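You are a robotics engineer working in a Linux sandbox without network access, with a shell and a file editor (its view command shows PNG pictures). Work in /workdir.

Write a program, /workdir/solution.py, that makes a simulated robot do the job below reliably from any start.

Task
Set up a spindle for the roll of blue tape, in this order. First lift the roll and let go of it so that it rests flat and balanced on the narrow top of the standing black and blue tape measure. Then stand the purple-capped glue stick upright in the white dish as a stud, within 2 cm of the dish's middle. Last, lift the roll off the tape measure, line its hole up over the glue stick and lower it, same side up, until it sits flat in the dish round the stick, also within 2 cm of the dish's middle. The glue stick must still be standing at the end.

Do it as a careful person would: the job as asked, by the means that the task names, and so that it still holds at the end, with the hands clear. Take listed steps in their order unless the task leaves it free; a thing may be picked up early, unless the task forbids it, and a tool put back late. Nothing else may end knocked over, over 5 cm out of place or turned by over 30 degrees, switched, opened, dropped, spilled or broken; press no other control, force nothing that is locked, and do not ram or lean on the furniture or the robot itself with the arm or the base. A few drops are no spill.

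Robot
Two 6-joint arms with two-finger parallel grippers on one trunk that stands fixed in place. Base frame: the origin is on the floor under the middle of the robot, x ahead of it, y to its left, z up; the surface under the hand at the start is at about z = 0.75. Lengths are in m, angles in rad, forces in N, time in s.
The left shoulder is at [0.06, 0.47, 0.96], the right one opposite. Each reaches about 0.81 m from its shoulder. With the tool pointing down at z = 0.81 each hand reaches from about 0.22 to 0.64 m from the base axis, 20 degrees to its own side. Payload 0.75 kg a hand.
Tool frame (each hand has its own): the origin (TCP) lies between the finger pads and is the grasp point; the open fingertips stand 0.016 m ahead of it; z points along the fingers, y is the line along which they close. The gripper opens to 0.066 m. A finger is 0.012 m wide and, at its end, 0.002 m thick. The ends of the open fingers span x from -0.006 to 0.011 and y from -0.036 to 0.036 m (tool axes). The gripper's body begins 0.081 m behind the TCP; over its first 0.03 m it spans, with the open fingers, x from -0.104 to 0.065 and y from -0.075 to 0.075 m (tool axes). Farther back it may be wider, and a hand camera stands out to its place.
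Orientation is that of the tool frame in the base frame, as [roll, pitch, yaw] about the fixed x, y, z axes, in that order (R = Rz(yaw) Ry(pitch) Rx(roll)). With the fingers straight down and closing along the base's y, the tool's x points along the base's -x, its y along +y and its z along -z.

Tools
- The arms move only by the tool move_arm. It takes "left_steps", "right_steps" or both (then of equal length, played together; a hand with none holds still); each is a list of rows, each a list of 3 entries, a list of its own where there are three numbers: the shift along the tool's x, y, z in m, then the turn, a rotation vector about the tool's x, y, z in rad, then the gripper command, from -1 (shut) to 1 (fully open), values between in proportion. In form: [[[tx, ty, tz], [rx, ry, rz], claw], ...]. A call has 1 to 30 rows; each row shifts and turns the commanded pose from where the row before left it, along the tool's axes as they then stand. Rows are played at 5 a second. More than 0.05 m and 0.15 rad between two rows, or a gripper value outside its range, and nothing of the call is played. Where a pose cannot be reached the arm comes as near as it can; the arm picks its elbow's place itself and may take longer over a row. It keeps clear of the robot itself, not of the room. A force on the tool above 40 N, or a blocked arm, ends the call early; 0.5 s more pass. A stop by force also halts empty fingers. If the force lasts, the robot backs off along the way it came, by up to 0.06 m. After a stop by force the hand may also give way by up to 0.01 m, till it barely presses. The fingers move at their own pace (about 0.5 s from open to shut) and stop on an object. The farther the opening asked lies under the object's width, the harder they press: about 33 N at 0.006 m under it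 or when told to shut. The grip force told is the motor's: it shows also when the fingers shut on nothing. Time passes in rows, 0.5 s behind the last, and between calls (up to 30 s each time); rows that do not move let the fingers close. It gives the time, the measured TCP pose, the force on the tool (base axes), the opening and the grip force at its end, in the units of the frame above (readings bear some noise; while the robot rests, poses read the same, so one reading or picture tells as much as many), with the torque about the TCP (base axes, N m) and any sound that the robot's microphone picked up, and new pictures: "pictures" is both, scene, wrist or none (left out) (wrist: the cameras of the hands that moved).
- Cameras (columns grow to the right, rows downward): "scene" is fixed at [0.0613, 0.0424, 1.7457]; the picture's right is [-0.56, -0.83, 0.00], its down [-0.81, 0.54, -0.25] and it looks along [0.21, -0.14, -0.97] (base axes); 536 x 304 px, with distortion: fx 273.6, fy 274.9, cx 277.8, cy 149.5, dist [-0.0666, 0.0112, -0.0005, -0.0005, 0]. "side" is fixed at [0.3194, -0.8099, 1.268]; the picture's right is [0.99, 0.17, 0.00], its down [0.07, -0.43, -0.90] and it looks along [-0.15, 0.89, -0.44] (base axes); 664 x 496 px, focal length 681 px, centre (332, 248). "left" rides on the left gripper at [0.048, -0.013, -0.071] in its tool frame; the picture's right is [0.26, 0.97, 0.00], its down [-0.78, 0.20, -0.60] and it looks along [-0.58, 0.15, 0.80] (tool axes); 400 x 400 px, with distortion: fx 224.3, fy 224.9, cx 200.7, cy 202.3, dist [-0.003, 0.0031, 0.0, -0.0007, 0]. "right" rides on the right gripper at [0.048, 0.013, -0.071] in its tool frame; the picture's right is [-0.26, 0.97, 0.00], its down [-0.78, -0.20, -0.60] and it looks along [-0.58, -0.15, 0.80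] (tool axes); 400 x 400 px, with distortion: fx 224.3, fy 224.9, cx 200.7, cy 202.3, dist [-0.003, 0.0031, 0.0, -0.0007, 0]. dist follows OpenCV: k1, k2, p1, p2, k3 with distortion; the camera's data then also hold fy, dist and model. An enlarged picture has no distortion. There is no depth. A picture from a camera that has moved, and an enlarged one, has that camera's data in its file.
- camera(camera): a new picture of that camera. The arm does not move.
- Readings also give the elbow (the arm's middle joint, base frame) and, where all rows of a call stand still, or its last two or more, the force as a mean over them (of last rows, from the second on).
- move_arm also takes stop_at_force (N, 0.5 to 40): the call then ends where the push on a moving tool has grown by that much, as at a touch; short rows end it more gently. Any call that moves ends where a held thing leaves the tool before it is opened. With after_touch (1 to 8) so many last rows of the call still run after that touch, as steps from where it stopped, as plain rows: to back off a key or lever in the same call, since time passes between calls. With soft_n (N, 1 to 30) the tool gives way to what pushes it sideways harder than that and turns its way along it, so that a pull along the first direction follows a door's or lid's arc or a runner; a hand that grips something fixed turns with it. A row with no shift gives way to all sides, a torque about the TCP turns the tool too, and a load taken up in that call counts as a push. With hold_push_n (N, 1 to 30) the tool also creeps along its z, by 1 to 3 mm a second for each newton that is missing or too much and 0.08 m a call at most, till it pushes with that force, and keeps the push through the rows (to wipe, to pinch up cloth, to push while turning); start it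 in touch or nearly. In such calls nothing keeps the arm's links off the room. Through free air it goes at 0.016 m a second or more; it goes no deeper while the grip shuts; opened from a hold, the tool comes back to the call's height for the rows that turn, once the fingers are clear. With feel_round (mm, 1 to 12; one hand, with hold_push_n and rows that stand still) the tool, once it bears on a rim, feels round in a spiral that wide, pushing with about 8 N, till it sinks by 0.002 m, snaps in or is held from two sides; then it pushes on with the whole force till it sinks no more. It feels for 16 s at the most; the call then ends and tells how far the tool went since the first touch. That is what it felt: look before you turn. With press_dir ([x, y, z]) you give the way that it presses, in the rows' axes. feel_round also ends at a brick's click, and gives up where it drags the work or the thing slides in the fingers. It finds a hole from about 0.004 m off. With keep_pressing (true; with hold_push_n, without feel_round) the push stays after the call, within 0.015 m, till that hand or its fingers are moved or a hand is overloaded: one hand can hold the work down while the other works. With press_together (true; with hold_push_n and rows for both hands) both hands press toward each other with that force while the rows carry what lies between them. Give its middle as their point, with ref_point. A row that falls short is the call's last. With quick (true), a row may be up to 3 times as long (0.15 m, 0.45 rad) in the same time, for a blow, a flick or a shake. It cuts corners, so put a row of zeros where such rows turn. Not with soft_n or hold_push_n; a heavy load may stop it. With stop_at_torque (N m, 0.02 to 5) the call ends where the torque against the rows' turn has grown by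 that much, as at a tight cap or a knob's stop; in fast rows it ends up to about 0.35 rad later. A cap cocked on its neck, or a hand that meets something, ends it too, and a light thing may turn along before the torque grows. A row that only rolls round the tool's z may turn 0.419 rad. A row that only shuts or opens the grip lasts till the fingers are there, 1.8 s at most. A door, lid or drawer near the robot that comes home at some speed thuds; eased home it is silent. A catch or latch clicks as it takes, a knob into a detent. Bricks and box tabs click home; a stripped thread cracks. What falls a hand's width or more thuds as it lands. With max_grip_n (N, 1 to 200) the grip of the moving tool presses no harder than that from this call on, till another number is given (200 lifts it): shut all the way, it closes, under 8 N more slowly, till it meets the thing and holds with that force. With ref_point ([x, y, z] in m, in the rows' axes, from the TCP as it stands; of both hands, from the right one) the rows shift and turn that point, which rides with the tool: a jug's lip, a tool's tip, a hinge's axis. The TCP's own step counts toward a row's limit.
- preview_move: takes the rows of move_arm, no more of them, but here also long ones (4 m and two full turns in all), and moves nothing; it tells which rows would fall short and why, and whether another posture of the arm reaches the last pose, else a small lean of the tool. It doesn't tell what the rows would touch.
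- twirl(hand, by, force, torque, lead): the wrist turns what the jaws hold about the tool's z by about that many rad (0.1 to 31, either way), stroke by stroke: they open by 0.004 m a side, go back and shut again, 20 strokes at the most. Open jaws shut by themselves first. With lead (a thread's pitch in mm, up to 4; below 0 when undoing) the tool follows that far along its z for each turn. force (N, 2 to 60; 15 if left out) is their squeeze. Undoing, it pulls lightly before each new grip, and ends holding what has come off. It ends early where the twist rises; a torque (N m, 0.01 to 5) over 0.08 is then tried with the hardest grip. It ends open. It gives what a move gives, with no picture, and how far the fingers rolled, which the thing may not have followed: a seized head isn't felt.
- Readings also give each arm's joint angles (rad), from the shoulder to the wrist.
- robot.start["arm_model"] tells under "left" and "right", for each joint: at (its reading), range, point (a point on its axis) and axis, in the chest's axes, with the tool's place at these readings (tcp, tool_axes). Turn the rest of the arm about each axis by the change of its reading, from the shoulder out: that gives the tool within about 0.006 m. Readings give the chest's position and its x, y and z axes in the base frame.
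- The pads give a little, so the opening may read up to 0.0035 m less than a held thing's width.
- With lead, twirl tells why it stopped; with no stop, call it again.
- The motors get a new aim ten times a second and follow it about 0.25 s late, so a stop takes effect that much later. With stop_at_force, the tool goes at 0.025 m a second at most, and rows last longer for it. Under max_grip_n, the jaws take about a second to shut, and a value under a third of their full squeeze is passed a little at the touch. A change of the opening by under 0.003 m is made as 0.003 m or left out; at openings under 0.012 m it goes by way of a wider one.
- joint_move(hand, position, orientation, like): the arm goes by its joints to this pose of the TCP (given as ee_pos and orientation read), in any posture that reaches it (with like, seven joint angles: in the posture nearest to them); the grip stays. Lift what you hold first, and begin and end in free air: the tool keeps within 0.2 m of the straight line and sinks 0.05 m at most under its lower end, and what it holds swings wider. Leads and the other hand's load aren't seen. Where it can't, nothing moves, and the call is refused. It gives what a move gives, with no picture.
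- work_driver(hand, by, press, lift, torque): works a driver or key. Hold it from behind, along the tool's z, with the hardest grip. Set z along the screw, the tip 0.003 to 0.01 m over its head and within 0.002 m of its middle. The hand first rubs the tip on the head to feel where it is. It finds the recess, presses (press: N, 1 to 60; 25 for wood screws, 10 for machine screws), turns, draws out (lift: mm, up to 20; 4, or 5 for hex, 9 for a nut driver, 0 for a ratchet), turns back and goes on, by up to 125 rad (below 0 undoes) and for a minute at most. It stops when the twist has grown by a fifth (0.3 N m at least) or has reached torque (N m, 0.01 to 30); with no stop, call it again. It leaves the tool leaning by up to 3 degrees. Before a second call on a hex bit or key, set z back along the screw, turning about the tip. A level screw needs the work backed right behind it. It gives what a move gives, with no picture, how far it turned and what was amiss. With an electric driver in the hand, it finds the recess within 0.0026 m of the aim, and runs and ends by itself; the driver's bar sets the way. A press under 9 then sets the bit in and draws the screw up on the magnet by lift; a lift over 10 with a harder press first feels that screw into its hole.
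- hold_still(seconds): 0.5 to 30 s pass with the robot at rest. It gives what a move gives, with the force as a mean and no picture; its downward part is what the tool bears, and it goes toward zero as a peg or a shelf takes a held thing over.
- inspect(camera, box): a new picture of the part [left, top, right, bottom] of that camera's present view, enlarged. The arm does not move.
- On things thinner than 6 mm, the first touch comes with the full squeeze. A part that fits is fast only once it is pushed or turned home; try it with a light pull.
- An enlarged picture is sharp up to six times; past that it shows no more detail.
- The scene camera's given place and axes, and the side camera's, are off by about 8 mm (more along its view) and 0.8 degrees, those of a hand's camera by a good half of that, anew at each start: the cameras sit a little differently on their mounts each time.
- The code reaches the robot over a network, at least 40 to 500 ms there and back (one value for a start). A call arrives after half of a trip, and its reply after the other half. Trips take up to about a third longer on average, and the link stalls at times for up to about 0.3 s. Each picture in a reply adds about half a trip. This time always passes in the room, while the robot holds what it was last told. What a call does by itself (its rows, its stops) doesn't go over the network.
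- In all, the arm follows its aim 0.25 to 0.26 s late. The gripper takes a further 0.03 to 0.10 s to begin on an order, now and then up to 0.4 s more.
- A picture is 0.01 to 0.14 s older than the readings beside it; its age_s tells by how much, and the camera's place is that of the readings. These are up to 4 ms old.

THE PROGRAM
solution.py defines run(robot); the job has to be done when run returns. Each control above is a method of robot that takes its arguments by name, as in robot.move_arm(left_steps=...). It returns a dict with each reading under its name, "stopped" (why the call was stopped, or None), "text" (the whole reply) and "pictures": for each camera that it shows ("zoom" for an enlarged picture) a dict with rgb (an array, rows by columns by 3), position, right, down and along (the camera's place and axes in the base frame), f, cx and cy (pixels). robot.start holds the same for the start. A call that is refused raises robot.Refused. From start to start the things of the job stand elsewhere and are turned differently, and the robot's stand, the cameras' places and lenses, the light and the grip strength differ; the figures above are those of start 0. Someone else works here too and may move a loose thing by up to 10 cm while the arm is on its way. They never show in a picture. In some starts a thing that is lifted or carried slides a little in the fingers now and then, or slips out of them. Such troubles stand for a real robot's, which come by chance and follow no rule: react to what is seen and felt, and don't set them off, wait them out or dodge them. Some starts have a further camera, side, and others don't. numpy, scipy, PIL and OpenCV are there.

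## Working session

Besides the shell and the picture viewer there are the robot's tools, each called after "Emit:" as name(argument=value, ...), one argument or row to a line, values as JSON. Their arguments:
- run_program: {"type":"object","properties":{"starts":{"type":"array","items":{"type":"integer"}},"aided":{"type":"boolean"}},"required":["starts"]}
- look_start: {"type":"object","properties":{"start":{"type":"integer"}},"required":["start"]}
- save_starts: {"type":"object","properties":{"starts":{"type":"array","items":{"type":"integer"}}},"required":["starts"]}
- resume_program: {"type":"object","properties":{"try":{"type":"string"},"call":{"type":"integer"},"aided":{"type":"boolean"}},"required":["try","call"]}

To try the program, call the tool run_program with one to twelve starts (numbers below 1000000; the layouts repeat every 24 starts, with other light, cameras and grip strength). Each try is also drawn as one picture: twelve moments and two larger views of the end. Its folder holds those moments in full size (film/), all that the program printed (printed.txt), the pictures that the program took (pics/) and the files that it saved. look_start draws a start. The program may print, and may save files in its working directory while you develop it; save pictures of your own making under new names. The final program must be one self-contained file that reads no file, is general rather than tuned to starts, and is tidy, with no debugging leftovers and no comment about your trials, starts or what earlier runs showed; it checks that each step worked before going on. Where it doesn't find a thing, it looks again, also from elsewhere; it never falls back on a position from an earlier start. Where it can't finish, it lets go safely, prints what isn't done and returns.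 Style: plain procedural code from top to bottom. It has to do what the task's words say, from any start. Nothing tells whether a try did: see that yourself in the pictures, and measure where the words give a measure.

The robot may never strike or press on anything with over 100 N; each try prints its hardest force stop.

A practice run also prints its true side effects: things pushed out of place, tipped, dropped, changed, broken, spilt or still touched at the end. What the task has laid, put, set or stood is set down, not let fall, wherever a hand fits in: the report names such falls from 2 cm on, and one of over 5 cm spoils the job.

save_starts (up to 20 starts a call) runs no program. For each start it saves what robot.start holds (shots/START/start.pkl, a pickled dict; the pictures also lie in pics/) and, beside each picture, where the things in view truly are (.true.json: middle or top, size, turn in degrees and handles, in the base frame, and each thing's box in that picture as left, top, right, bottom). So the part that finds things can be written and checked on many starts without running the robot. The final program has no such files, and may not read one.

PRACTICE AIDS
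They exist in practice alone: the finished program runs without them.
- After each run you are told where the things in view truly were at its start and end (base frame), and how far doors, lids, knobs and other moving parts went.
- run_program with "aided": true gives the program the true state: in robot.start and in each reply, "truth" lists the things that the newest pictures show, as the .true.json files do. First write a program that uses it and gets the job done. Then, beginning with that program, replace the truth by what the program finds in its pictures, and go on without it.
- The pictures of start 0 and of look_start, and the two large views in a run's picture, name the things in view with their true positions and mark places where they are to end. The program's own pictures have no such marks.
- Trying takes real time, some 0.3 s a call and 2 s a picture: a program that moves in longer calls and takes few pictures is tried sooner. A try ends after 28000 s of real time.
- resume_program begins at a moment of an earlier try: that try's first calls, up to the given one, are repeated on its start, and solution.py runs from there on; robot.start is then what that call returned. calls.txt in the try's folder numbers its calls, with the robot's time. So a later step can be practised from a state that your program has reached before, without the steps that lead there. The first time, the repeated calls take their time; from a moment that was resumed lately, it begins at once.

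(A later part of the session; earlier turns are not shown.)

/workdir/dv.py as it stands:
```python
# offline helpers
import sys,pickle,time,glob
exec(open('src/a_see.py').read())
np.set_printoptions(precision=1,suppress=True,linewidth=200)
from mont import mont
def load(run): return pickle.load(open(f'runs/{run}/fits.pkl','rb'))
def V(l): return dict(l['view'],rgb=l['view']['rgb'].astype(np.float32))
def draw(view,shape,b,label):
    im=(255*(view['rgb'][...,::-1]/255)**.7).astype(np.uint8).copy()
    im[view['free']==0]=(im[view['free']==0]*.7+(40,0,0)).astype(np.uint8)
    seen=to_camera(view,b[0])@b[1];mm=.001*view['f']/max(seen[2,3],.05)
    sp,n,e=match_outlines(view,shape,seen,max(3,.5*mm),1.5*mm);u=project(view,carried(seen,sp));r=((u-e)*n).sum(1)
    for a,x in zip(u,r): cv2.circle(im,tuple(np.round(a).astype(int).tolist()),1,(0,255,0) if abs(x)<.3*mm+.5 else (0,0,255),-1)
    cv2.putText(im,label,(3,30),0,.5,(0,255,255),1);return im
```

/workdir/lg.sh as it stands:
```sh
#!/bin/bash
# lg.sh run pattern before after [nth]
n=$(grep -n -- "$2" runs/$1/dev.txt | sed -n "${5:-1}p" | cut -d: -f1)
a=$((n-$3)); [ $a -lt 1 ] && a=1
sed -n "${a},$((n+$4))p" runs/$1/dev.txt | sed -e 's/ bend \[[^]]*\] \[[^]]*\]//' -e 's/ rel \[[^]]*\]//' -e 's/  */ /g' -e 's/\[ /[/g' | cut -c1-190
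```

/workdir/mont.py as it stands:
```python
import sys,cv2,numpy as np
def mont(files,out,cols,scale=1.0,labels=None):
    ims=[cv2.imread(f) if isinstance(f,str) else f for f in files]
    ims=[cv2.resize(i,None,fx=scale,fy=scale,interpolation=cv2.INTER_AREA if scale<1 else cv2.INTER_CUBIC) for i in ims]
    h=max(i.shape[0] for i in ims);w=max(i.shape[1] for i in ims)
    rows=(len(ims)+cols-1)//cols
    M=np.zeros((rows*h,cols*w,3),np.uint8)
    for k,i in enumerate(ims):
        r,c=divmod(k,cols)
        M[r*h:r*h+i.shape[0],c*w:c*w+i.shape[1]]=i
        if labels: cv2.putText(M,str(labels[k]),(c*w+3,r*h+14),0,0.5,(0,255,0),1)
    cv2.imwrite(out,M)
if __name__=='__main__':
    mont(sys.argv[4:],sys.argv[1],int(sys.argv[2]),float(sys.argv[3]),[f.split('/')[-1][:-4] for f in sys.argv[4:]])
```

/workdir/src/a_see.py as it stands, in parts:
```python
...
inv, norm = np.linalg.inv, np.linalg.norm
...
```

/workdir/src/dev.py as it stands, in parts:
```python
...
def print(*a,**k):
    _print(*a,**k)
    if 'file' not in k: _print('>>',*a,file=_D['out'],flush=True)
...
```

Emit:
run_program(
  starts=[1,9,10,11,12,13,14,15],
  aided=true,
)

```text
start 1: the program ran to its end; ended at 593 s after 472 calls; force stops 0; side effects: none; picture: runs/014_start1/film.png
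truly, at the start (base frame, m): insulating tape middle [0.325, -0.122, 0.759], turned -164.0 degrees; tape measure middle [0.42, 0.124, 0.783], turned 1.0 degrees; glue stick middle [0.402, -0.278, 0.798], turned -79.0 degrees; trinket dish middle [0.461, -0.161, 0.762], turned -146.0 degrees; spool of fishing line middle [0.365, -0.478, 0.76], turned -90.0 degrees; scale hook middle [0.531, -0.033, 0.757], turned to -0.1 degrees (shut -100.0, open 100.0); battery lid catch middle [0.586, -0.049, 0.778], turned to -0.0 degrees (shut 0.0, open 30.0); battery lid middle [0.6, -0.035, 0.778], turned to -0.0 degrees (shut 0.0, open 120.0); scale power button middle [0.648, -0.018, 0.78], slid to -0.0 (shut 0.0, open 0.002); scale zero button middle [0.648, -0.035, 0.78], slid to -0.0 (shut 0.0, open 0.002); scale unit button middle [0.648, -0.053, 0.78], slid to -0.0 (shut 0.0, open 0.002); shad lure middle [0.634, 0.181, 0.757], turned -99.0 degrees; fish scale middle [0.655, -0.035, 0.764], turned -91.0 degrees; small link pack middle [0.667, 0.115, 0.754], turned -77.0 degrees; mouse pad middle [0.709, -0.195, 0.751], turned -91.0 degrees; pliers middle [0.742, -0.552, 0.758], turned -82.0 degrees
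truly, at the end (base frame, m): insulating tape middle [0.462, -0.159, 0.767], turned -96.0 degrees; tape measure middle [0.418, 0.125, 0.783], turned 0.0 degrees; glue stick middle [0.461, -0.161, 0.806], turned -68.0 degrees; trinket dish middle [0.461, -0.161, 0.762], turned -146.0 degrees; spool of fishing line middle [0.365, -0.478, 0.76], turned -90.0 degrees; charging cord middle [0.61, 0.515, 0.755]
truly, parts that move: scale hook turns from -100 (shut) to 100 (open) degrees: -0.1 at the start, -0.1 to -0.1 on the way, -0.1 at the end; battery lid catch turns from 0 (shut) to 30 (open) degrees: -0 at the start, -0 to -0 on the way, -0 at the end; battery lid turns from 0 (shut) to 120 (open) degrees: -0 at the start, -0 to -0 on the way, -0 at the end; scale power button slides from 0 (shut) to 2 (open) mm: -0 at the start, -0 to -0 on the way, -0 at the end; scale zero button slides from 0 (shut) to 2 (open) mm: -0 at the start, -0 to -0 on the way, -0 at the end; scale unit button slides from 0 (shut) to 2 (open) mm: -0 at the start, -0 to -0 on the way, -0 at the end; link pack lid turns from 0 (shut) to 170 (open) degrees: -0 at the start, -0 to -0 on the way, -0 at the end; scale ring turns from -100 (shut) to 100 (open) degrees: 15.1 at the start, 15.1 to 15.1 on the way, 15.1 at the end
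roll by left cost 2.00 lean 25
Setback: the roll is not where it was.
roll by right cost 1.05 lean 0
touch at -0.3
roll put on None: off [ 5.4 -4.8 -1.4] mm, tilt 3.5
roll by left cost 0.18 lean 5
touch at -2.3
roll put on tape measure: off [ 0.1 -0.9 -1.6] mm, tilt 1.0
glue stick by right cost 0.00 lean 0
Setback: the glue stick is not where it was.
glue stick by right cost 0.00 lean 0
touch at 1.5
glue stick put on dish: off [-0.   0.3  1.2] mm, tilt 0.8
roll by left cost 0.17 lean 5
touch at 1.7
roll put on None: off [ 1.  -0.8  1.4] mm, tilt 0.7
roll by right cost 0.00 lean 0
touch at 0.2
roll put on glue stick: off [0.4 1.1 0.3] mm, tilt 0.1
The spindle is set up.
calls 472 fits 181 cpu 18

start 9: the program ran to its end; ended at 287 s after 345 calls; force stops 0; side effects: insulating tape tipped; picture: runs/014_start9/film.png
truly, at the start (base frame, m): insulating tape middle [0.276, 0.187, 0.759], turned 152.0 degrees; tape measure middle [0.224, 0.345, 0.783], turned 62.0 degrees; glue stick middle [0.444, -0.096, 0.798], turned 5.0 degrees; trinket dish middle [0.293, -0.012, 0.762], turned -55.0 degrees; battery lid catch middle [0.413, 0.344, 0.778], turned to -0.0 degrees (shut 0.0, open 30.0); battery lid middle [0.413, 0.365, 0.778], turned to -0.0 degrees (shut 0.0, open 120.0); load stem middle [0.39, 0.342, 0.764], slid to -0.0 (shut -0.001, open 0.006); scale unit button middle [0.46, 0.386, 0.78], slid to -0.0 (shut 0.0, open 0.002); scale ring middle [0.383, 0.335, 0.764], turned to 15.1 degrees (shut -100.0, open 100.0); scale zero button middle [0.448, 0.398, 0.78], slid to -0.0 (shut 0.0, open 0.002); scale power button middle [0.436, 0.411, 0.78], slid to -0.0 (shut 0.0, open 0.002); scale hook middle [0.363, 0.316, 0.757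], turned to -0.1 degrees (shut -100.0, open 100.0); fish scale middle [0.452, 0.403, 0.764], turned -46.0 degrees; computer mouse middle [0.601, 0.357, 0.771], turned -35.0 degrees; scroll wheel middle [0.615, 0.377, 0.774], turned to 0.0 degrees (shut 0.0, open 360.0); mouse pad middle [0.604, 0.329, 0.751], turned -45.0 degrees
truly, at the end (base frame, m): insulating tape middle [0.294, -0.013, 0.767], turned -76.0 degrees; tape measure middle [0.221, 0.346, 0.783], turned 63.0 degrees; glue stick middle [0.295, -0.01, 0.806], turned 22.0 degrees; trinket dish middle [0.294, -0.012, 0.762], turned -55.0 degrees; treble hook middle [0.291, 0.498, 0.757], turned -140.0 degrees; shad lure middle [0.285, 0.541, 0.757], turned -54.0 degrees; treble hook middle [0.25, 0.528, 0.757], turned -145.0 degrees; link pack lid middle [0.376, 0.547, 0.76], turned to -0.0 degrees (shut 0.0, open 170.0); small link pack middle [0.355, 0.518, 0.754], turned -32.0 degrees; scale power button middle [0.436, 0.411, 0.78], slid to -0.0 (shut 0.0, open 0.002); scale zero button middle [0.448, 0.398, 0.78], slid to -0.0 (shut 0.0, open 0.002); battery lid middle [0.413, 0.365, 0.778], turned to -0.0 degrees (shut 0.0, open 120.0); perch lure middle [0.286, 0.663, 0.757], turned -36.0 degrees; battery lid catch middle [0.413, 0.344, 0.778], turned to -0.0 degrees (shut 0.0, open 30.0); scale unit button middle [0.46, 0.386, 0.78], slid to -0.0 (shut 0.0, open 0.002); fish scale middle [0.452, 0.403, 0.764], turned -46.0 degrees
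truly, parts that move: battery lid catch turns from 0 (shut) to 30 (open) degrees: -0 at the start, -0 to -0 on the way, -0 at the end; battery lid turns from 0 (shut) to 120 (open) degrees: -0 at the start, -0 to -0 on the way, -0 at the end; load stem slides from -1 (shut) to 6 (open) mm: -0 at the start, -0 to -0 on the way, -0 at the end; scale unit button slides from 0 (shut) to 2 (open) mm: -0 at the start, -0 to -0 on the way, -0 at the end; scale ring turns from -100 (shut) to 100 (open) degrees: 15.1 at the start, 15.1 to 15.1 on the way, 15.1 at the end; scale zero button slides from 0 (shut) to 2 (open) mm: -0 at the start, -0 to -0 on the way, -0 at the end; scale power button slides from 0 (shut) to 2 (open) mm: -0 at the start, -0 to -0 on the way, -0 at the end; scale hook turns from -100 (shut) to 100 (open) degrees: -0.1 at the start, -0.1 to -0.1 on the way, -0.1 at the end
roll by left cost 0.00 lean 0
touch at -1.5
Setback: the roll is not where it should be.
roll by left cost 0.30 lean 0
touch at -1.9
roll put on tape measure: off [-0.5 -1.6 -1.3] mm, tilt 0.4
glue stick by right cost 0.19 lean 5
touch at 1.3
glue stick put on dish: off [-0.6  2.9  1.7] mm, tilt 1.3
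roll by left cost 0.60 lean 5
touch at 1.1
roll put on glue stick: off [-0.8 -2.7 -0.2] mm, tilt 1.5
The spindle is set up.
calls 345 fits 168 cpu 18

start 10: the program ran to its end; ended at 251 s after 268 calls; force stops 0; side effects: none; picture: runs/014_start10/film.png
truly, at the start (base frame, m): insulating tape middle [0.27, -0.075, 0.759], turned -50.0 degrees; tape measure middle [0.302, 0.084, 0.783], turned -166.0 degrees; glue stick middle [0.455, -0.507, 0.798], turned 176.0 degrees; trinket dish middle [0.306, -0.301, 0.762], turned -13.0 degrees; scale hook middle [0.531, -0.033, 0.757], turned to -0.1 degrees (shut -100.0, open 100.0); scale ring middle [0.557, -0.034, 0.764], turned to 15.1 degrees (shut -100.0, open 100.0); load stem middle [0.568, -0.034, 0.764], slid to -0.0 (shut -0.001, open 0.006); spool of fishing line middle [0.365, -0.565, 0.76], turned -90.0 degrees; battery lid middle [0.6, -0.034, 0.778], turned to -0.0 degrees (shut 0.0, open 120.0); scale unit button middle [0.648, -0.052, 0.78], slid to -0.0 (shut 0.0, open 0.002); scale zero button middle [0.648, -0.035, 0.78], slid to -0.0 (shut 0.0, open 0.002); scale power button middle [0.649, -0.017, 0.78], slid to -0.0 (shut 0.0, open 0.002); fish scale middle [0.655, -0.035, 0.764], turned -91.0 degrees
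truly, at the end (base frame, m): insulating tape middle [0.311, -0.306, 0.767], turned -58.0 degrees; tape measure middle [0.302, 0.081, 0.783], turned -166.0 degrees; glue stick middle [0.312, -0.307, 0.806], turned -143.0 degrees; trinket dish middle [0.31, -0.304, 0.762], turned -15.0 degrees; spool of fishing line middle [0.365, -0.565, 0.76], turned -90.0 degrees; charging cord middle [0.61, 0.515, 0.755]
truly, parts that move: scale hook turns from -100 (shut) to 100 (open) degrees: -0.1 at the start, -0.1 to -0.1 on the way, -0.1 at the end; scale ring turns from -100 (shut) to 100 (open) degrees: 15.1 at the start, 15.1 to 15.1 on the way, 15.1 at the end; load stem slides from -1 (shut) to 6 (open) mm: -0 at the start, -0 to -0 on the way, -0 at the end; battery lid turns from 0 (shut) to 120 (open) degrees: -0 at the start, -0 to -0 on the way, -0 at the end; scale unit button slides from 0 (shut) to 2 (open) mm: -0 at the start, -0 to -0 on the way, -0 at the end; scale zero button slides from 0 (shut) to 2 (open) mm: -0 at the start, -0 to -0 on the way, -0 at the end; scale power button slides from 0 (shut) to 2 (open) mm: -0 at the start, -0 to -0 on the way, -0 at the end; link pack lid turns from 0 (shut) to 170 (open) degrees: -0 at the start, -0 to -0 on the way, -0 at the end
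roll by left cost 1.05 lean 20
touch at -1.6
roll put on tape measure: off [ 0.9 -1.9 -1.5] mm, tilt 0.7
glue stick by right cost 0.00 lean 0
touch at 0.3
glue stick put on dish: off [ 0.9 -1.  -0.4] mm, tilt 0.4
roll by right cost 1.09 lean 20
touch at 0.9
roll put on glue stick: off [-1.3  0.   0.2] mm, tilt 0.8
The spindle is set up.
calls 268 fits 110 cpu 11

start 11: the program ran to its end; ended at 421 s after 363 calls; force stops 0; side effects: none; picture: runs/014_start11/film.png
truly, at the start (base frame, m): insulating tape middle [0.334, 0.011, 0.759], turned -31.0 degrees; tape measure middle [0.371, 0.112, 0.783], turned -166.0 degrees; glue stick middle [0.453, -0.335, 0.798], turned 66.0 degrees; trinket dish middle [0.359, -0.229, 0.762], turned 121.0 degrees; scale hook middle [0.581, -0.033, 0.757], turned to -0.1 degrees (shut -100.0, open 100.0); scale ring middle [0.607, -0.034, 0.764], turned to 15.1 degrees (shut -100.0, open 100.0); load stem middle [0.618, -0.034, 0.764], slid to -0.0 (shut -0.001, open 0.006); spool of fishing line middle [0.415, -0.595, 0.76], turned -90.0 degrees; battery lid middle [0.65, -0.034, 0.778], turned to -0.0 degrees (shut 0.0, open 120.0); scale power button middle [0.699, -0.017, 0.78], slid to -0.0 (shut 0.0, open 0.002); scale zero button middle [0.698, -0.035, 0.78], slid to -0.0 (shut 0.0, open 0.002); scale unit button middle [0.698, -0.052, 0.78], slid to -0.0 (shut 0.0, open 0.002); shad lure middle [0.684, 0.181, 0.757], turned -99.0 degrees; fish scale middle [0.705, -0.035, 0.764], turned -91.0 degrees
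truly, at the end (base frame, m): insulating tape middle [0.361, -0.227, 0.767], turned -74.0 degrees; tape measure middle [0.368, 0.114, 0.783], turned -166.0 degrees; glue stick middle [0.36, -0.227, 0.806], turned 88.0 degrees; trinket dish middle [0.359, -0.229, 0.762], turned 121.0 degrees; spool of fishing line middle [0.415, -0.595, 0.76], turned -90.0 degrees; laptop charger middle [0.325, 0.79, 0.8], turned -90.0 degrees
truly, parts that move: scale hook turns from -100 (shut) to 100 (open) degrees: -0.1 at the start, -0.1 to -0.1 on the way, -0.1 at the end; scale ring turns from -100 (shut) to 100 (open) degrees: 15.1 at the start, 15.1 to 15.1 on the way, 15.1 at the end; load stem slides from -1 (shut) to 6 (open) mm: -0 at the start, -0 to -0 on the way, -0 at the end; battery lid turns from 0 (shut) to 120 (open) degrees: -0 at the start, -0 to -0 on the way, -0 at the end; scale power button slides from 0 (shut) to 2 (open) mm: -0 at the start, -0 to -0 on the way, -0 at the end; scale zero button slides from 0 (shut) to 2 (open) mm: -0 at the start, -0 to -0 on the way, -0 at the end; scale unit button slides from 0 (shut) to 2 (open) mm: -0 at the start, -0 to -0 on the way, -0 at the end; link pack lid turns from 0 (shut) to 170 (open) degrees: -0 at the start, -0 to -0 on the way, -0 at the end
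roll by left cost 0.17 lean 5
touch at -2.4
roll put on tape measure: off [ 0.7  0.6 -2.4] mm, tilt 1.0
glue stick by right cost 0.00 lean 0
touch at 1.7
glue stick put on dish: off [-0.4  0.8  1.8] mm, tilt 0.6
roll by left cost 0.29 lean 5
touch at 1.4
roll put on None: off [ 1.1 -2.8  0.9] mm, tilt 1.3
roll by right cost 0.00 lean 0
touch at -0.1
roll put on glue stick: off [ 0.5 -0.1 -0.7] mm, tilt 0.4
The spindle is set up.
calls 363 fits 145 cpu 14

start 12: the program ran to its end; ended at 537 s after 473 calls; force stops 0; side effects: insulating tape tipped; picture: runs/014_start12/film.png
truly, at the start (base frame, m): insulating tape middle [0.435, -0.182, 0.759], turned 16.0 degrees; tape measure middle [0.449, 0.126, 0.783], turned -108.0 degrees; glue stick middle [0.4, -0.43, 0.798], turned 155.0 degrees; trinket dish middle [0.455, -0.299, 0.762], turned -176.0 degrees; spool of fishing line middle [0.415, -0.569, 0.76], turned -90.0 degrees; scale hook middle [0.581, -0.033, 0.757], turned to -0.1 degrees (shut -100.0, open 100.0); scale ring middle [0.607, -0.034, 0.764], turned to 15.1 degrees (shut -100.0, open 100.0)
truly, at the end (base frame, m): insulating tape middle [0.456, -0.296, 0.767], turned 129.0 degrees; tape measure middle [0.447, 0.127, 0.783], turned -107.0 degrees; glue stick middle [0.456, -0.298, 0.806], turned 170.0 degrees; trinket dish middle [0.455, -0.299, 0.762], turned -176.0 degrees; spool of fishing line middle [0.415, -0.569, 0.76], turned -90.0 degrees
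truly, parts that move: scale hook turns from -100 (shut) to 100 (open) degrees: -0.1 at the start, -0.1 to -0.1 on the way, -0.1 at the end; scale ring turns from -100 (shut) to 100 (open) degrees: 15.1 at the start, 15.1 to 15.1 on the way, 15.1 at the end; battery lid turns from 0 (shut) to 120 (open) degrees: -0 at the start, -0 to -0 on the way, -0 at the end; scale unit button slides from 0 (shut) to 2 (open) mm: -0 at the start, -0 to -0 on the way, -0 at the end; scale zero button slides from 0 (shut) to 2 (open) mm: -0 at the start, -0 to -0 on the way, -0 at the end; scale power button slides from 0 (shut) to 2 (open) mm: -0 at the start, -0 to -0 on the way, -0 at the end; link pack lid turns from 0 (shut) to 170 (open) degrees: -0 at the start, -0 to -0 on the way, -0 at the end; battery lid catch turns from 0 (shut) to 30 (open) degrees: -0 at the start, -0 to -0 on the way, -0 at the end
roll by right cost 0.35 lean 5
touch at 0.1
roll put on None: off [0.2 2.6 0.5] mm, tilt 0.1
roll by left cost 0.17 lean 5
Setback: the roll is not in the fingers.
roll by left cost 1.02 lean 5
touch at -1.5
roll put on tape measure: off [-0.3 -0.6 -1.2] mm, tilt 2.5
glue stick by right cost 0.00 lean 0
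touch at 0.6
glue stick put on dish: off [ 0.5 -0.3  0.9] mm, tilt 0.4
roll by left cost 0.18 lean 5
touch at 0.7
roll put on None: off [-0.8 -0.5  0.8] mm, tilt 0.6
roll by right cost 0.35 lean 10
touch at -0.4
roll put on glue stick: off [-0.3  1.9  0.3] mm, tilt 0.2
The spindle is set up.
calls 473 fits 170 cpu 18

start 13: the program ran to its end; ended at 376 s after 360 calls; force stops 0; side effects: none; picture: runs/014_start13/film.png
truly, at the start (base frame, m): insulating tape middle [0.488, 0.028, 0.759], turned -3.0 degrees; tape measure middle [0.376, 0.243, 0.783], turned -137.0 degrees; glue stick middle [0.341, -0.33, 0.798], turned 9.0 degrees; trinket dish middle [0.502, -0.162, 0.762], turned -119.0 degrees; spool of fishing line middle [0.415, -0.492, 0.76], turned -90.0 degrees; scale hook middle [0.581, -0.033, 0.757], turned to -0.1 degrees (shut -100.0, open 100.0); scale ring middle [0.607, -0.034, 0.764], turned to 15.1 degrees (shut -100.0, open 100.0); load stem middle [0.618, -0.034, 0.764], slid to -0.0 (shut -0.001, open 0.006); battery lid middle [0.65, -0.035, 0.778], turned to -0.0 degrees (shut 0.0, open 120.0)
truly, at the end (base frame, m): insulating tape middle [0.506, -0.159, 0.767], turned -41.0 degrees; tape measure middle [0.372, 0.245, 0.783], turned -138.0 degrees; glue stick middle [0.507, -0.158, 0.806], turned 7.0 degrees; trinket dish middle [0.503, -0.161, 0.762], turned -119.0 degrees; spool of fishing line middle [0.415, -0.492, 0.76], turned -90.0 degrees
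truly, parts that move: scale hook turns from -100 (shut) to 100 (open) degrees: -0.1 at the start, -0.1 to -0.1 on the way, -0.1 at the end; scale ring turns from -100 (shut) to 100 (open) degrees: 15.1 at the start, 15.1 to 15.1 on the way, 15.1 at the end; load stem slides from -1 (shut) to 6 (open) mm: -0 at the start, -0 to -0 on the way, -0 at the end; battery lid turns from 0 (shut) to 120 (open) degrees: -0 at the start, -0 to -0 on the way, -0 at the end; scale power button slides from 0 (shut) to 2 (open) mm: -0 at the start, -0 to -0 on the way, -0 at the end; scale zero button slides from 0 (shut) to 2 (open) mm: -0 at the start, -0 to -0 on the way, -0 at the end; scale unit button slides from 0 (shut) to 2 (open) mm: -0 at the start, -0 to -0 on the way, -0 at the end; link pack lid turns from 0 (shut) to 170 (open) degrees: -0 at the start, -0 to -0 on the way, -0 at the end
roll by left cost 1.11 lean 25
touch at -1.8
roll put on tape measure: off [ 0.2 -0.4 -2.2] mm, tilt 1.9
glue stick by right cost 0.17 lean 5
touch at 3.8
glue stick put on dish: off [2.7 1.8 2.9] mm, tilt 0.1
roll by left cost 0.17 lean 5
touch at -0.5
roll put on None: off [-0.5 -1.  -0.2] mm, tilt 0.7
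roll by right cost 0.17 lean 5
touch at 1.8
roll put on glue stick: off [-0.6 -0.7  0.5] mm, tilt 0.2
The spindle is set up.
calls 360 fits 136 cpu 14

start 14: the program ran to its end; ended at 313 s after 287 calls; force stops 0; side effects: none; picture: runs/014_start14/film.png
truly, at the start (base frame, m): insulating tape middle [0.311, 0.009, 0.759], turned 74.0 degrees; tape measure middle [0.433, 0.076, 0.783], turned -65.0 degrees; glue stick middle [0.425, -0.353, 0.798], turned -145.0 degrees; trinket dish middle [0.299, -0.238, 0.762], turned -50.0 degrees; scale hook middle [0.531, -0.033, 0.757], turned to -0.1 degrees (shut -100.0, open 100.0); spool of fishing line middle [0.365, -0.541, 0.76], turned -90.0 degrees; battery lid middle [0.6, -0.034, 0.778], turned to -0.0 degrees (shut 0.0, open 120.0); scale power button middle [0.649, -0.017, 0.78], slid to -0.0 (shut 0.0, open 0.002); scale zero button middle [0.648, -0.035, 0.78], slid to -0.0 (shut 0.0, open 0.002); scale unit button middle [0.648, -0.052, 0.78], slid to -0.0 (shut 0.0, open 0.002); fish scale middle [0.655, -0.035, 0.764], turned -91.0 degrees; shad lure middle [0.634, 0.181, 0.757], turned -99.0 degrees; small link pack middle [0.667, 0.116, 0.754], turned -77.0 degrees; link pack lid middle [0.703, 0.121, 0.76], turned to -0.0 degrees (shut 0.0, open 170.0)
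truly, at the end (base frame, m): insulating tape middle [0.297, -0.227, 0.767], turned 93.0 degrees; tape measure middle [0.432, 0.075, 0.783], turned -66.0 degrees; glue stick middle [0.297, -0.223, 0.806], turned -120.0 degrees; trinket dish middle [0.297, -0.229, 0.762], turned -45.0 degrees; spool of fishing line middle [0.365, -0.541, 0.76], turned -90.0 degrees; charging cord middle [0.61, 0.515, 0.755]
truly, parts that move: scale hook turns from -100 (shut) to 100 (open) degrees: -0.1 at the start, -0.1 to -0.1 on the way, -0.1 at the end; battery lid turns from 0 (shut) to 120 (open) degrees: -0 at the start, -0 to -0 on the way, -0 at the end; scale power button slides from 0 (shut) to 2 (open) mm: -0 at the start, -0 to -0 on the way, -0 at the end; scale zero button slides from 0 (shut) to 2 (open) mm: -0 at the start, -0 to -0 on the way, -0 at the end; scale unit button slides from 0 (shut) to 2 (open) mm: -0 at the start, -0 to -0 on the way, -0 at the end; link pack lid turns from 0 (shut) to 170 (open) degrees: -0 at the start, -0 to -0 on the way, -0 at the end; scale ring turns from -100 (shut) to 100 (open) degrees: 15.1 at the start, 15.1 to 15.1 on the way, 15.1 at the end; load stem slides from -1 (shut) to 6 (open) mm: -0 at the start, -0 to -0 on the way, -0 at the end
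roll by left cost 0.45 lean 10
touch at -1.8
roll put on tape measure: off [-0.7 -2.8 -2.2] mm, tilt 3.3
glue stick by right cost 0.00 lean 0
touch at 1.9
glue stick put on dish: off [0.4 0.3 1.8] mm, tilt 0.6
roll by right cost 1.83 lean 25
touch at -1.3
roll put on glue stick: off [-1.2 -3.8  0.6] mm, tilt 0.2
The spindle is set up.
calls 287 fits 135 cpu 13

start 15: the program ran to its end; ended at 258 s after 280 calls; force stops 0; side effects: none; picture: runs/014_start15/film.png
truly, at the start (base frame, m): insulating tape middle [0.302, -0.144, 0.759], turned 135.0 degrees; tape measure middle [0.311, -0.023, 0.783], turned 42.0 degrees; glue stick middle [0.386, -0.432, 0.798], turned -6.0 degrees; trinket dish middle [0.426, -0.24, 0.762], turned -168.0 degrees; spool of fishing line middle [0.415, -0.602, 0.76], turned -90.0 degrees; scale hook middle [0.581, -0.033, 0.757], turned to -0.1 degrees (shut -100.0, open 100.0); battery lid middle [0.65, -0.034, 0.778], turned to -0.0 degrees (shut 0.0, open 120.0); scale power button middle [0.699, -0.017, 0.78], slid to -0.0 (shut 0.0, open 0.002); scale zero button middle [0.698, -0.035, 0.78], slid to -0.0 (shut 0.0, open 0.002)
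truly, at the end (base frame, m): insulating tape middle [0.426, -0.236, 0.767], turned 107.0 degrees; tape measure middle [0.311, -0.024, 0.783], turned 42.0 degrees; glue stick middle [0.43, -0.235, 0.806], turned 16.0 degrees; trinket dish middle [0.427, -0.239, 0.762], turned -167.0 degrees; spool of fishing line middle [0.415, -0.602, 0.76], turned -90.0 degrees; laptop charger middle [0.325, 0.79, 0.8], turned -90.0 degrees
truly, parts that move: scale hook turns from -100 (shut) to 100 (open) degrees: -0.1 at the start, -0.1 to -0.1 on the way, -0.1 at the end; battery lid turns from 0 (shut) to 120 (open) degrees: -0 at the start, -0 to -0 on the way, -0 at the end; scale power button slides from 0 (shut) to 2 (open) mm: -0 at the start, -0 to -0 on the way, -0 at the end; scale zero button slides from 0 (shut) to 2 (open) mm: -0 at the start, -0 to -0 on the way, -0 at the end; scale unit button slides from 0 (shut) to 2 (open) mm: -0 at the start, -0 to -0 on the way, -0 at the end; scale ring turns from -100 (shut) to 100 (open) degrees: 15.1 at the start, 15.1 to 15.1 on the way, 15.1 at the end; battery lid catch turns from 0 (shut) to 30 (open) degrees: -0 at the start, -0 to -0 on the way, -0 at the end; load stem slides from -1 (shut) to 6 (open) mm: -0 at the start, -0 to -0 on the way, -0 at the end
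roll by right cost 0.01 lean 0
touch at -0.8
roll put on tape measure: off [-1.9  4.7 -1.8] mm, tilt 6.6
glue stick by right cost 0.00 lean 0
touch at 0.7
glue stick put on dish: off [3.9 2.2 1.9] mm, tilt 1.7
roll by right cost 0.35 lean 5
touch at 2.0
roll put on glue stick: off [-3.8 -0.6  0.5] mm, tilt 0.7
The spindle is set up.
calls 280 fits 130 cpu 13
```

```bash
cd /workdir; ./lg.sh 014_start9 "not where it should be" 52 1 | grep -v check_grasp | cut -c1-175; echo; ./lg.sh 014_start12 "not in the fingers" 16 12 | cut -c1-175
```

```text
c34 t36 lower short -0.3 l at [280. 190.5 771.5] err [0.1 -0.1 -0.3] rot [-0.1 -0.6 -0.4] gap 65.9 F [4.7 -2. 5.2]
c37 t39 rise l at [278.9 191.5 771.5] err [-1.3 -0.2 -3.8] rot [-0. 0.5 0. ] gap 60.8 F [-1. -0.3 -0.2]
c38 t39 rise l at [278.9 192.4 771.8] err [-2. 0.3 -3.7] rot [0. 0.7 -0.1] gap 60.8 F [1.1 -1.1 -3.8]
c39 t40 rise l at [279.1 192.6 771.8] err [-2.1 0.6 -4. ] rot [0.2 0.7 -0.1] gap 60.8 F [1.6 0.7 -8. ]
c40 t41 rise l at [279.6 190.9 774.2] err [-0.4 -0.1 -1.6] rot [-0. 0.2 0.2] gap 60.8 F [11.7 0.7 -8.6]
c41 t42 rise l at [280.2 189.5 777.8] err [1. -0.4 -0.4] rot [0. -0.4 0.3] gap 60.8 F [10.6 1.3 -9.2]
c42 t43 rise l at [279.3 190.8 783.9] err [-0.5 -0.3 -0.4] rot [0. -0. -0.1] gap 60.8 F [7.4 0.2 -10.5]
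c43 t44 rise l at [277.2 193. 794.8] err [-3.6 -0.6 -1.7] rot [-0.1 0.6 -0.1] gap 60.8 F [-0.4 0.2 -11.4]
c44 t45 rise l at [279.7 191.2 815.1] err [-0.6 0.2 0.3] rot [0. -0. -0.2] gap 60.8 F [1.3 -1.6 -10.9]
c45 t46 rise l at [279.8 191.6 835.2] err [-0.8 0.5 0.1] rot [-0. 0.1 0.1] gap 60.8 F [-0.7 -0.1 -10.7]
c46 t47 rise l at [280.7 190.3 855.7] err [0.7 0.4 0.5] rot [0.1 0.1 0.2] gap 60.8 F [0.2 1. -10.4]
c47 t48 rise l at [279.7 191.4 875.5] err [-0.8 0.3 -0.2] rot [0.1 0.1 0.2] gap 60.8 F [0.2 0.9 -10.2]
c48 t50 rise l at [279.9 190.1 896. ] err [0.4 -0.3 0.5] rot [-0.1 -0.3 0.1] gap 60.8 F [1.2 -1.2 -10.1]
c50 t52 travel l at [283.7 410.7 902.1] err [5.4 -4.2 2.6] rot [-1.5 -0.7 -0.2] gap 60.8 F [12.8 -0.6 -5. ]
 fit24 c53 search tape measure q=0.78 pose [230.1 339.1 783. ] tilt 0.0 d [1.9 1.3 -3.6] T[53] [224. 345. 783.] tilt 1 yaw 62.0
 fit25 c53 search tape measure q=0.24 pose [229.2 375.1 783. ] tilt 0.0 d [1.7 3. -0.5] T[53] [224. 345. 783.] tilt 1 yaw 62.0
 fit26 c53 search tape measure q=0.28 pose [219.8 347. 783. ] tilt 0.0 d [-5. -0.9 -3.1] T[53] [224. 345. 783.] tilt 1 yaw 62.0
c54 t55 travel l at [212.5 256.7 902. ] err [-7.8 1.7 2.5] rot [0.5 -0.1 0.1] gap 60.8 F [-11.7 0.3 0. ]
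 fit27 c55 follow tape measure q=0.78 pose [227.1 341.1 783. ] tilt 0.0 d [14.3 2.7 -3.1] T[55] [224. 345. 783.] tilt 1 yaw 62.0
c56 t57 travel l at [231.4 343. 898.8] err [6.1 -3.9 -3.2] rot [-0.1 0.3 -0.1] gap 60.8 F [13.1 -0.6 -4.4]
c57 t58 sink l at [226.9 351. 892.5] err [-2.2 -0. 0.5] rot [-0. 0.3 0. ] gap 60.8 F [13.1 -0.1 -1.2]
 fit29 c59 follow tape measure q=0.76 pose [227.7 341.2 783. ] tilt 0.0 d [-1.1 -0.7 -0.4] T[59] [224. 345. 783.] tilt 1 yaw 62.0
c60 t59 sink l at [231.3 348.4 882.9] err [2.1 1.1 5.5] rot [-0.1 -1.4 -0.2] gap 60.8 F [0.3 -0.5 7.6]
c61 t60 sink l at [228.8 348.6 877. ] err [-0.1 -0.2 -0.4] rot [0. 0.1 0.5] gap 60.8 F [-0.3 1.6 7.8]
 fit31 c63 follow tape measure q=0.74 pose [227.6 341.2 783. ] tilt 0.0 d [-0. 0.1 0.4] T[63] [224. 345. 783.] tilt 1 yaw 62.0
c64 t61 sink l at [230.3 348.3 863.8] err [1.4 0.5 -0.2] rot [0.2 0. 0.1] gap 60.8 F [0.4 0.8 8.2]
 fit33 c66 follow tape measure q=0.73 pose [227.6 341.2 783. ] tilt 0.0 d [0. 0.2 0.2] T[66] [224. 345. 783.] tilt 1 yaw 62.0
c67 t62 sink l at [228.7 348. 854.3] err [0.3 -0.9 0.5] rot [0.1 -0.1 -0.2] gap 60.8 F [1.5 1.4 7.8]
 fit35 c69 follow tape measure q=0.77 pose [227.7 341.3 783. ] tilt 0.0 d [0.3 -0.1 0.3] T[69] [224. 345. 783.] tilt 1 yaw 62.0
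c70 t64 line_up short -0.1 l at [228.6 348.7 852.7] err [0.1 -0.2 13.2] rot [0.1 0. -0.1] gap 60.8 F [1. -1.2 8.2]
c71 t64 lower short -0.0 l at [228.5 349. 849.2] err [-0.2 -0. 9.7] rot [0.1 0. -0.1] gap 60.8 F [0.9 -0.6 7.4]
c72 t65 lower short -0.1 l at [228.8 348.8 845.6] err [0.2 -0. 6.1] rot [0.1 0. -0.1] gap 60.8 F [1.8 -0.2 7.6]
c73 t66 lower short 0.1 l at [229.5 348.5 842.2] err [0.9 0.1 2.7] rot [0.1 0. -0.1] gap 60.8 F [0.9 -0.4 8.1]
c74 t67 lower short 0.1 l at [230. 348.7 838.8] err [1.2 0.6 -0.7] rot [0.1 0. -0.1] gap 60.8 F [2.3 -0.2 8.4]
c75 t68 lower short 2.7 l at [230.7 348.1 838. ] err [2.1 0.5 -1.5] rot [-0.1 -0.3 -0.3] gap 60.8 F [-5.2 -0.3 20.8]
c76 t68 put short -4.0 l at [230.5 348.1 838. ] err [2. 0.4 -1.5] rot [-0.2 -0.2 -0.2] gap 60.8 F [-0.1 -0.4 2.1]
>> touch at -1.5
c78 t70 rise l at [225.7 351. 838.1] err [-3.6 0.1 -3.9] rot [-0.1 1. -0.1] gap 65.9 F [-0. -0.3 -6.3]
c79 t71 rise l at [225.3 350.5 838.9] err [-3.7 -0.5 -3.2] rot [-0. 1. -0.] gap 65.9 F [1.4 0.9 -12.3]
c80 t72 rise l at [228.2 349.7 843.4] err [-0.9 0.5 0.5] rot [0. -0.3 0.1] gap 65.9 F [2.2 -1.7 -10. ]
c81 t73 rise l at [229.2 348.6 848.8] err [0.6 0.2 -0. ] rot [-0.1 -0.3 -0.3] gap 65.9 F [-0. -1. -10.9]
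c82 t74 rise l at [228.7 348.9 859.6] err [0. 0.1 0. ] rot [-0.1 -0.1 0.1] gap 65.9 F [1.2 0.6 -12.3]
c83 t75 rise l at [229.1 349.2 878.6] err [0.2 0.6 -1. ] rot [0.4 0.3 -0. ] gap 65.9 F [1.5 1. -11.6]
c84 t76 rise l at [226.9 348.5 891.7] err [-1.2 -1.2 0.1] rot [-0.1 0.2 0. ] gap 65.9 F [0.7 -1.6 -11.3]
 fit36 c85 confirm roll q=0.18 pose [226.1 335.3 825.1] tilt 1.6 d [-0.8 -9.4 -0.5] T[85] [306. 310. 759.] tilt 180 yaw -47.0
>> Setback: the roll is not where it should be.
c86 t79 travel l at [298.5 496.8 1032.1] err [-1.9 -3. 2.1] rot [-1.2 -0.9 -0.3] gap 65.9 F [-8.7 -0.8 -6.6]

c120 t144 rise l at [308.3 -9.6 778. ] err [-1.9 -0.2 -0.7] rot [-0. 0.4 -0.1] gap 59.0 F [6.2 -0.4 -9.2]
c121 t145 rise l at [309. -10.9 782.3] err [-0.4 -0.1 -0.1] rot [-0. 0. 0.3] gap 59.0 F [6.2 -0. -8.7]
c122 t146 rise l at [308.9 -10.7 789.1] err [-0.6 -0.1 -1.9] rot [-0. 0. 0.3] gap 59.0 F [0.3 0.1 -9.7]
c123 t148 rise l at [308.5 -11.5 806.2] err [-0.1 -0.8 1.6] rot [-0. 0. -0.4] gap 58.8 F [4.4 0.1 -7.7]
c124 t150 rise l at [308.4 -11.3 825.5] err [-0.3 -0.8 -0.7] rot [0. -0.1 -0.1] gap 58.8 F [4.6 0.2 -9.6]
c125 t151 rise l at [308.4 -11. 844.3] err [-0.6 -0.7 -1.2] rot [0. -0.1 -0. ] gap 58.8 F [-3.2 -0.1 -9.4]
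c126 t152 rise l at [309. -11.6 863.6] err [0.2 -0.5 -0.7] rot [-0. 0.5 -0. ] gap 58.8 F [-3.2 -1.3 -9.8]
c127 t154 rise l at [309. -11. 884.2] err [-0.3 -0.2 0.6] rot [0. -0.1 0.1] gap 58.8 F [-0.8 -0.3 -9.6]
c128 t155 rise l at [309.1 -11.3 898.1] err [-0. -0.2 0. ] rot [0. -0.1 0.1] gap 58.8 F [-2.8 -0.6 -10.1]
 fit36 c129 check_grasp roll q=1.00 pose [1.1 0.1 14.4] tilt 175.6 d [0.1 0. 2. ] T[129] [313. -1. 882.] tilt 1 yaw 41.0
c130 t159 travel l at [510.2 208.8 923.4] err [0.6 -1.4 19.4] rot [-2.1 -1.9 0. ] gap 58.8 F [-22.3 -0.9 -4.7]
 fit37 c131 check_grasp roll q=0.99 pose [2. 0.2 19. ] tilt 175.8 d [0.9 0. 4.6] T[131] [510. 214. 903.] tilt 4 yaw 64.0
 fit38 c133 search tape measure q=0.85 pose [449.7 122.2 783. ] tilt 0.0 d [-2.7 -0.4 -1.2] T[133] [449. 126. 783.] tilt 1 yaw -108.0
 fit39 c133 search tape measure q=0.22 pose [458.7 116.3 783. ] tilt 0.0 d [3.2 0.7 -2.6] T[133] [449. 126. 783.] tilt 1 yaw -108.0
 fit40 c133 search tape measure q=0.14 pose [462.3 97.6 783. ] tilt 0.0 d [5.4 2.6 -2.3] T[133] [449. 126. 783.] tilt 1 yaw -108.0
 STOPPED stopped in row 8 (left hand): the held thing left the tool; the commanded pose is now the measured one | clock: 163.5 left_ee_pos: [0.4305, 0.0486, 0.906] left_orient
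>> Setback: the roll is not in the fingers.
c136 t170 travel l at [301.3 499.6 1023.8] err [1.2 -0.6 -6.2] rot [-1.2 0.8 -0.1] gap 65.9 F [6.6 0.3 -4.7]
 fit41 c138 search dish q=1.00 pose [462. -297.5 762. ] tilt 0.0 d [-0.7 0.4 5.6] T[138] [455. -299. 762.] tilt 0 yaw -176.0
 fit42 c138 search dish q=1.00 pose [455.7 -278.9 762. ] tilt 0.0 d [-25.1 14.9 1.6] T[138] [455. -299. 762.] tilt 0 yaw -176.0
 fit43 c138 search dish q=0.98 pose [478.7 -312. 762. ] tilt 0.0 d [14.2 -26.7 13.7] T[138] [455. -299. 762.] tilt 0 yaw -176.0
 fit44 c139 search glue stick q=0.96 pose [404.3 -428. 798.5] tilt 0.0 d [1.8 1.6 -1.4] T[139] [400. -430. 798.] tilt 0 yaw 155.0
 fit45 c139 search glue stick q=0.96 pose [414.6 -419.3 798.5] tilt 0.0 d [-12.3 -10.6 -1.9] T[139] [400. -430. 798.] tilt 0 yaw 155.0
 fit46 c139 search glue stick q=0.94 pose [397.9 -438.7 798.5] tilt 0.0 d [17.4 7.4 1.1] T[139] [400. -430. 798.] tilt 0 yaw 155.0
 fit47 c140 search roll q=0.93 pose [412. 31.2 759.5] tilt 0.0 d [-1.4 -2.3 -4.7] T[140] [398. 27. 759.] tilt 180 yaw 169.0
 fit48 c141 search tape measure q=0.86 pose [461.1 129.2 783. ] tilt 0.1 d [-1.9 -0.5 -8. ] T[141] [449. 126. 783.] tilt 1 yaw -107.0
 fit49 c141 search tape measure q=0.27 pose [441.7 130.2 783. ] tilt 0.0 d [-1.9 2.4 -0.3] T[141] [449. 126. 783.] tilt 1 yaw -107.0
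 fit50 c141 search tape measure q=0.19 pose [443.4 94.9 783. ] tilt 0.0 d [-0.4 -0.2 0.3] T[141] [449. 126. 783.] tilt 1 yaw -107.0
>> roll by left cost 1.02 lean 5
```

```bash
cd /workdir; grep 'check_grasp' runs/014_start9/dev.txt | head -9 | sed -e 's/ bend \[[^]]*\] \[[^]]*\]//' -e 's/ rel \[[^]]*\]//' -e 's/  */ /g' | cut -c1-150; grep 'tape measure q=0.[6-9]' runs/014_start9/dev.txt | sed -e 's/ rel \[[^]]*\]//' -e 's/  */ /g' | cut -c1-200 | head -8
cat > slides.py <<'E'
exec(open('dv.py').read())
for f in sorted(glob.glob(sys.argv[1]+'/fits.pkl')):
    L=pickle.load(open(f,'rb'));s=[];last=None
    for l in L:
        if l['who']=='check_grasp' and l['share']>.55:
            d=(l['post'][1]-l['prior'][1])[:3,3]*1e3;a=np.degrees(np.arccos(np.clip(l['post'][1][:3,2]@l['prior'][1][:3,2],-1,1)))
            if last is not None and np.allclose(last,l['prior'][1]) and (norm(d)>1.2 or a>2): s.append(f"c{l['call']} {l['name'][:4]} {d} {a:.0f}deg z={l['post'][1][2,3]*1e3:.0f}")
            last=l['post'][1]
    t=open(f.replace('fits.pkl','dev.txt')).read()
    print(f.split('/')[1],'SLIP'*t.count('left the tool'),'; '.join(s))
E
python3 slides.py 'runs/0*'; python3 mont.py v/a.png 4 1 runs/014_start9/d0{31,35,36}.jpg
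```

```text
 fit21 c36 check_grasp roll q=0.98 pose [ 1.4 -0.1 12.6] tilt 179.2 d [ 0.3 -0.2 -0.4] T[36] [275. 187. 760.] tilt 0 yaw 152.0
 fit22 c49 check_grasp roll q=0.97 pose [ 1.4 -0.1 12.6] tilt 179.1 d [ 0. -0. 0.] T[49] [277. 188. 885.] tilt 0 yaw 152.0
 fit23 c51 check_grasp roll q=0.97 pose [ 1.4 -0.1 12.6] tilt 179.1 d [ 0. 0. -0.] T[51] [281. 413. 890.] tilt 1 yaw 168.0
 fit28 c58 check_grasp roll q=0.89 pose [ 1.4 -0.1 12.6] tilt 179.1 d [-0. -0. 0.] T[58] [224. 350. 880.] tilt 1 yaw 171.0
 fit30 c62 check_grasp roll q=0.89 pose [ 1.4 -0.1 12.6] tilt 179.1 d [-0. 0. -0.] T[62] [226. 347. 864.] tilt 1 yaw 172.0
 fit32 c65 check_grasp roll q=0.86 pose [ 1.4 -0.1 12.6] tilt 179.1 d [-0. -0. 0.] T[65] [227. 347. 852.] tilt 1 yaw 171.0
 fit34 c68 check_grasp roll q=0.86 pose [ 1.4 -0.1 12.6] tilt 179.1 d [ 0. 0. -0.] T[68] [226. 346. 842.] tilt 1 yaw 171.0
 fit56 c111 check_grasp roll q=0.98 pose [ 1.1 -0.1 13.4] tilt 179.0 d [ 0. 0.5 -0.4] T[111] [305. 310. 760.] tilt 180 yaw -47.0
 fit57 c123 check_grasp roll q=0.99 pose [ 1.1 -0.1 13.5] tilt 178.9 d [0. 0. 0.1] T[123] [306. 312. 878.] tilt 180 yaw -47.0
 fit9 c16 search tape measure q=0.67 pose [230.4 342.3 783. ] tilt 0.0 d [ 1.9 -4.1 -3. ] bend [-1.2 1.8 3. ] [-0.1 0.1 -0. ] T[16] [224. 345. 783.] tilt 1 yaw 62.0
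 fit10 c16 search tape measure q=0.66 pose [240.5 340.9 783. ] tilt 0.0 d [-2.5 10.1 -5.3] bend [ 0.1 -1.2 3.6] [ 0.4 0.2 -0.1] T[16] [224. 345. 783.] tilt 1 yaw 62.0
 fit12 c17 search tape measure q=0.67 pose [230.3 342.2 783. ] tilt 0.0 d [ 2.1 -4.1 -3.7] bend [-1.2 2. 3.8] [-0.1 0.1 -0. ] T[17] [224. 345. 783.] tilt 1 yaw 62.0
 fit13 c17 search tape measure q=0.66 pose [240.5 341. 783. ] tilt 0.0 d [-2.3 10.1 -6. ] bend [ 0.1 -1. 4.3] [ 0.4 0.1 -0.1] T[17] [224. 345. 783.] tilt 1 yaw 62.0
 fit15 c18 search tape measure q=0.69 pose [231.2 342.2 783. ] tilt 0.0 d [ 1.8 -3.2 -3.4] bend [-1.2 1.8 3.4] [-0. 0.1 -0. ] T[18] [224. 345. 783.] tilt 1 yaw 62.0
 fit24 c53 search tape measure q=0.78 pose [230.1 339.1 783. ] tilt 0.0 d [ 1.9 1.3 -3.6] bend [ 0.1 -1.8 0.7] [-1.6 -1.4 0.3] T[53] [224. 345. 783.] tilt 1 yaw 62.0
 fit27 c55 follow tape measure q=0.78 pose [227.1 341.1 783. ] tilt 0.0 d [14.3 2.7 -3.1] bend [-4.2 -5. 1.3] [-0.4 -2.1 3.7] T[55] [224. 345. 783.] tilt 1 yaw 62.0
 fit29 c59 follow tape measure q=0.76 pose [227.7 341.2 783. ] tilt 0.0 d [-1.1 -0.7 -0.4] bend [-3.9 -3.9 1.7] [-0.5 -1.9 3.8] T[59] [224. 345. 783.] tilt 1 yaw 62.0
007_start4  
007_start5  c138 glue [-0.6  0.4 -0.9] 5deg z=8
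008_start0  
008_start4  c100 glue [ 0.1 -0.   2.5] 0deg z=13
008_start5  
008_start7  
009_start0  c99 glue [ 0.1 -0.   1.6] 0deg z=10; c161 roll [-0.1  0.   4.6] 1deg z=18
009_start4 SLIP 
009_start5  
009_start7  c102 glue [0.3 0.  0.5] 3deg z=10; c106 glue [-0.6  0.   1.5] 0deg z=11; c169 roll [ 1.8 -0.   3.1] 1deg z=15; c216 roll [-0.3 -0.   4.6] 0deg z=18
010_start4  c135 glue [-0.2 -0.1  1.5] 0deg z=10; c258 roll [3.4 0.1 5. ] 1deg z=18; c342 glue [-0.1 -0.   3.3] 1deg z=13; c420 glue [-0.2  0.1  3.3] 1deg z=12; c490 glue [-0.1 -0.   1.4] 2deg z=10
010_start5  
011_start1  
011_start2  
011_start4  c161 glue [0.1 0.  2.1] 0deg z=12; c167 glue [0.  0.  2.1] 0deg z=14
011_start5  
013_start1  
013_start2 SLIP c64 roll [2.  0.  6.4] 0deg z=19; c376 roll [0.6 0.1 5.2] 1deg z=19; c454 roll [0.5 0.  0.2] 2deg z=14; c608 roll [0.  0.  3.5] 0deg z=17; c847 roll [-0.5  0.   5.8] 3deg z=20
013_start3  
013_start6  c263 roll [ 1.9 -0.   3.3] 1deg z=17
013_start8  
013_start9  
014_start1  
014_start10  
014_start11  
014_start12 SLIP c129 roll [0.1 0.  2. ] 1deg z=14; c131 roll [0.9 0.  4.6] 0deg z=19; c417 roll [ 2.   0.  10.3] 2deg z=22; c420 roll [ 0.8 -0.1  3.2] 1deg z=25
014_start13  c54 roll [1.6 0.3 2.3] 0deg z=16; c222 roll [ 1.6  0.  12. ] 3deg z=24; c297 roll [0.6 0.  5.5] 2deg z=17
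014_start14  
014_start15  c48 roll [-0.2 -0.   7.1] 1deg z=21
014_start9  
```

```bash
cd /workdir; sed -n 72,82p runs/014_start9/calls.txt | cut -c1-400; ls runs/014_start9 | grep -v '^d[0-9]'
```

```text
72 65.3 s move_arm
73 66.0 s move_arm
74 66.8 s move_arm
75 67.6 s move_arm
76 68.4 s move_arm
77 69.8 s move_arm
78 70.5 s move_arm
79 71.3 s move_arm
80 72.1 s move_arm
81 72.9 s move_arm
82 73.9 s move_arm
calls.txt
dev.txt
film
film.png
fits.pkl
pics
printed.txt
solution.py
```

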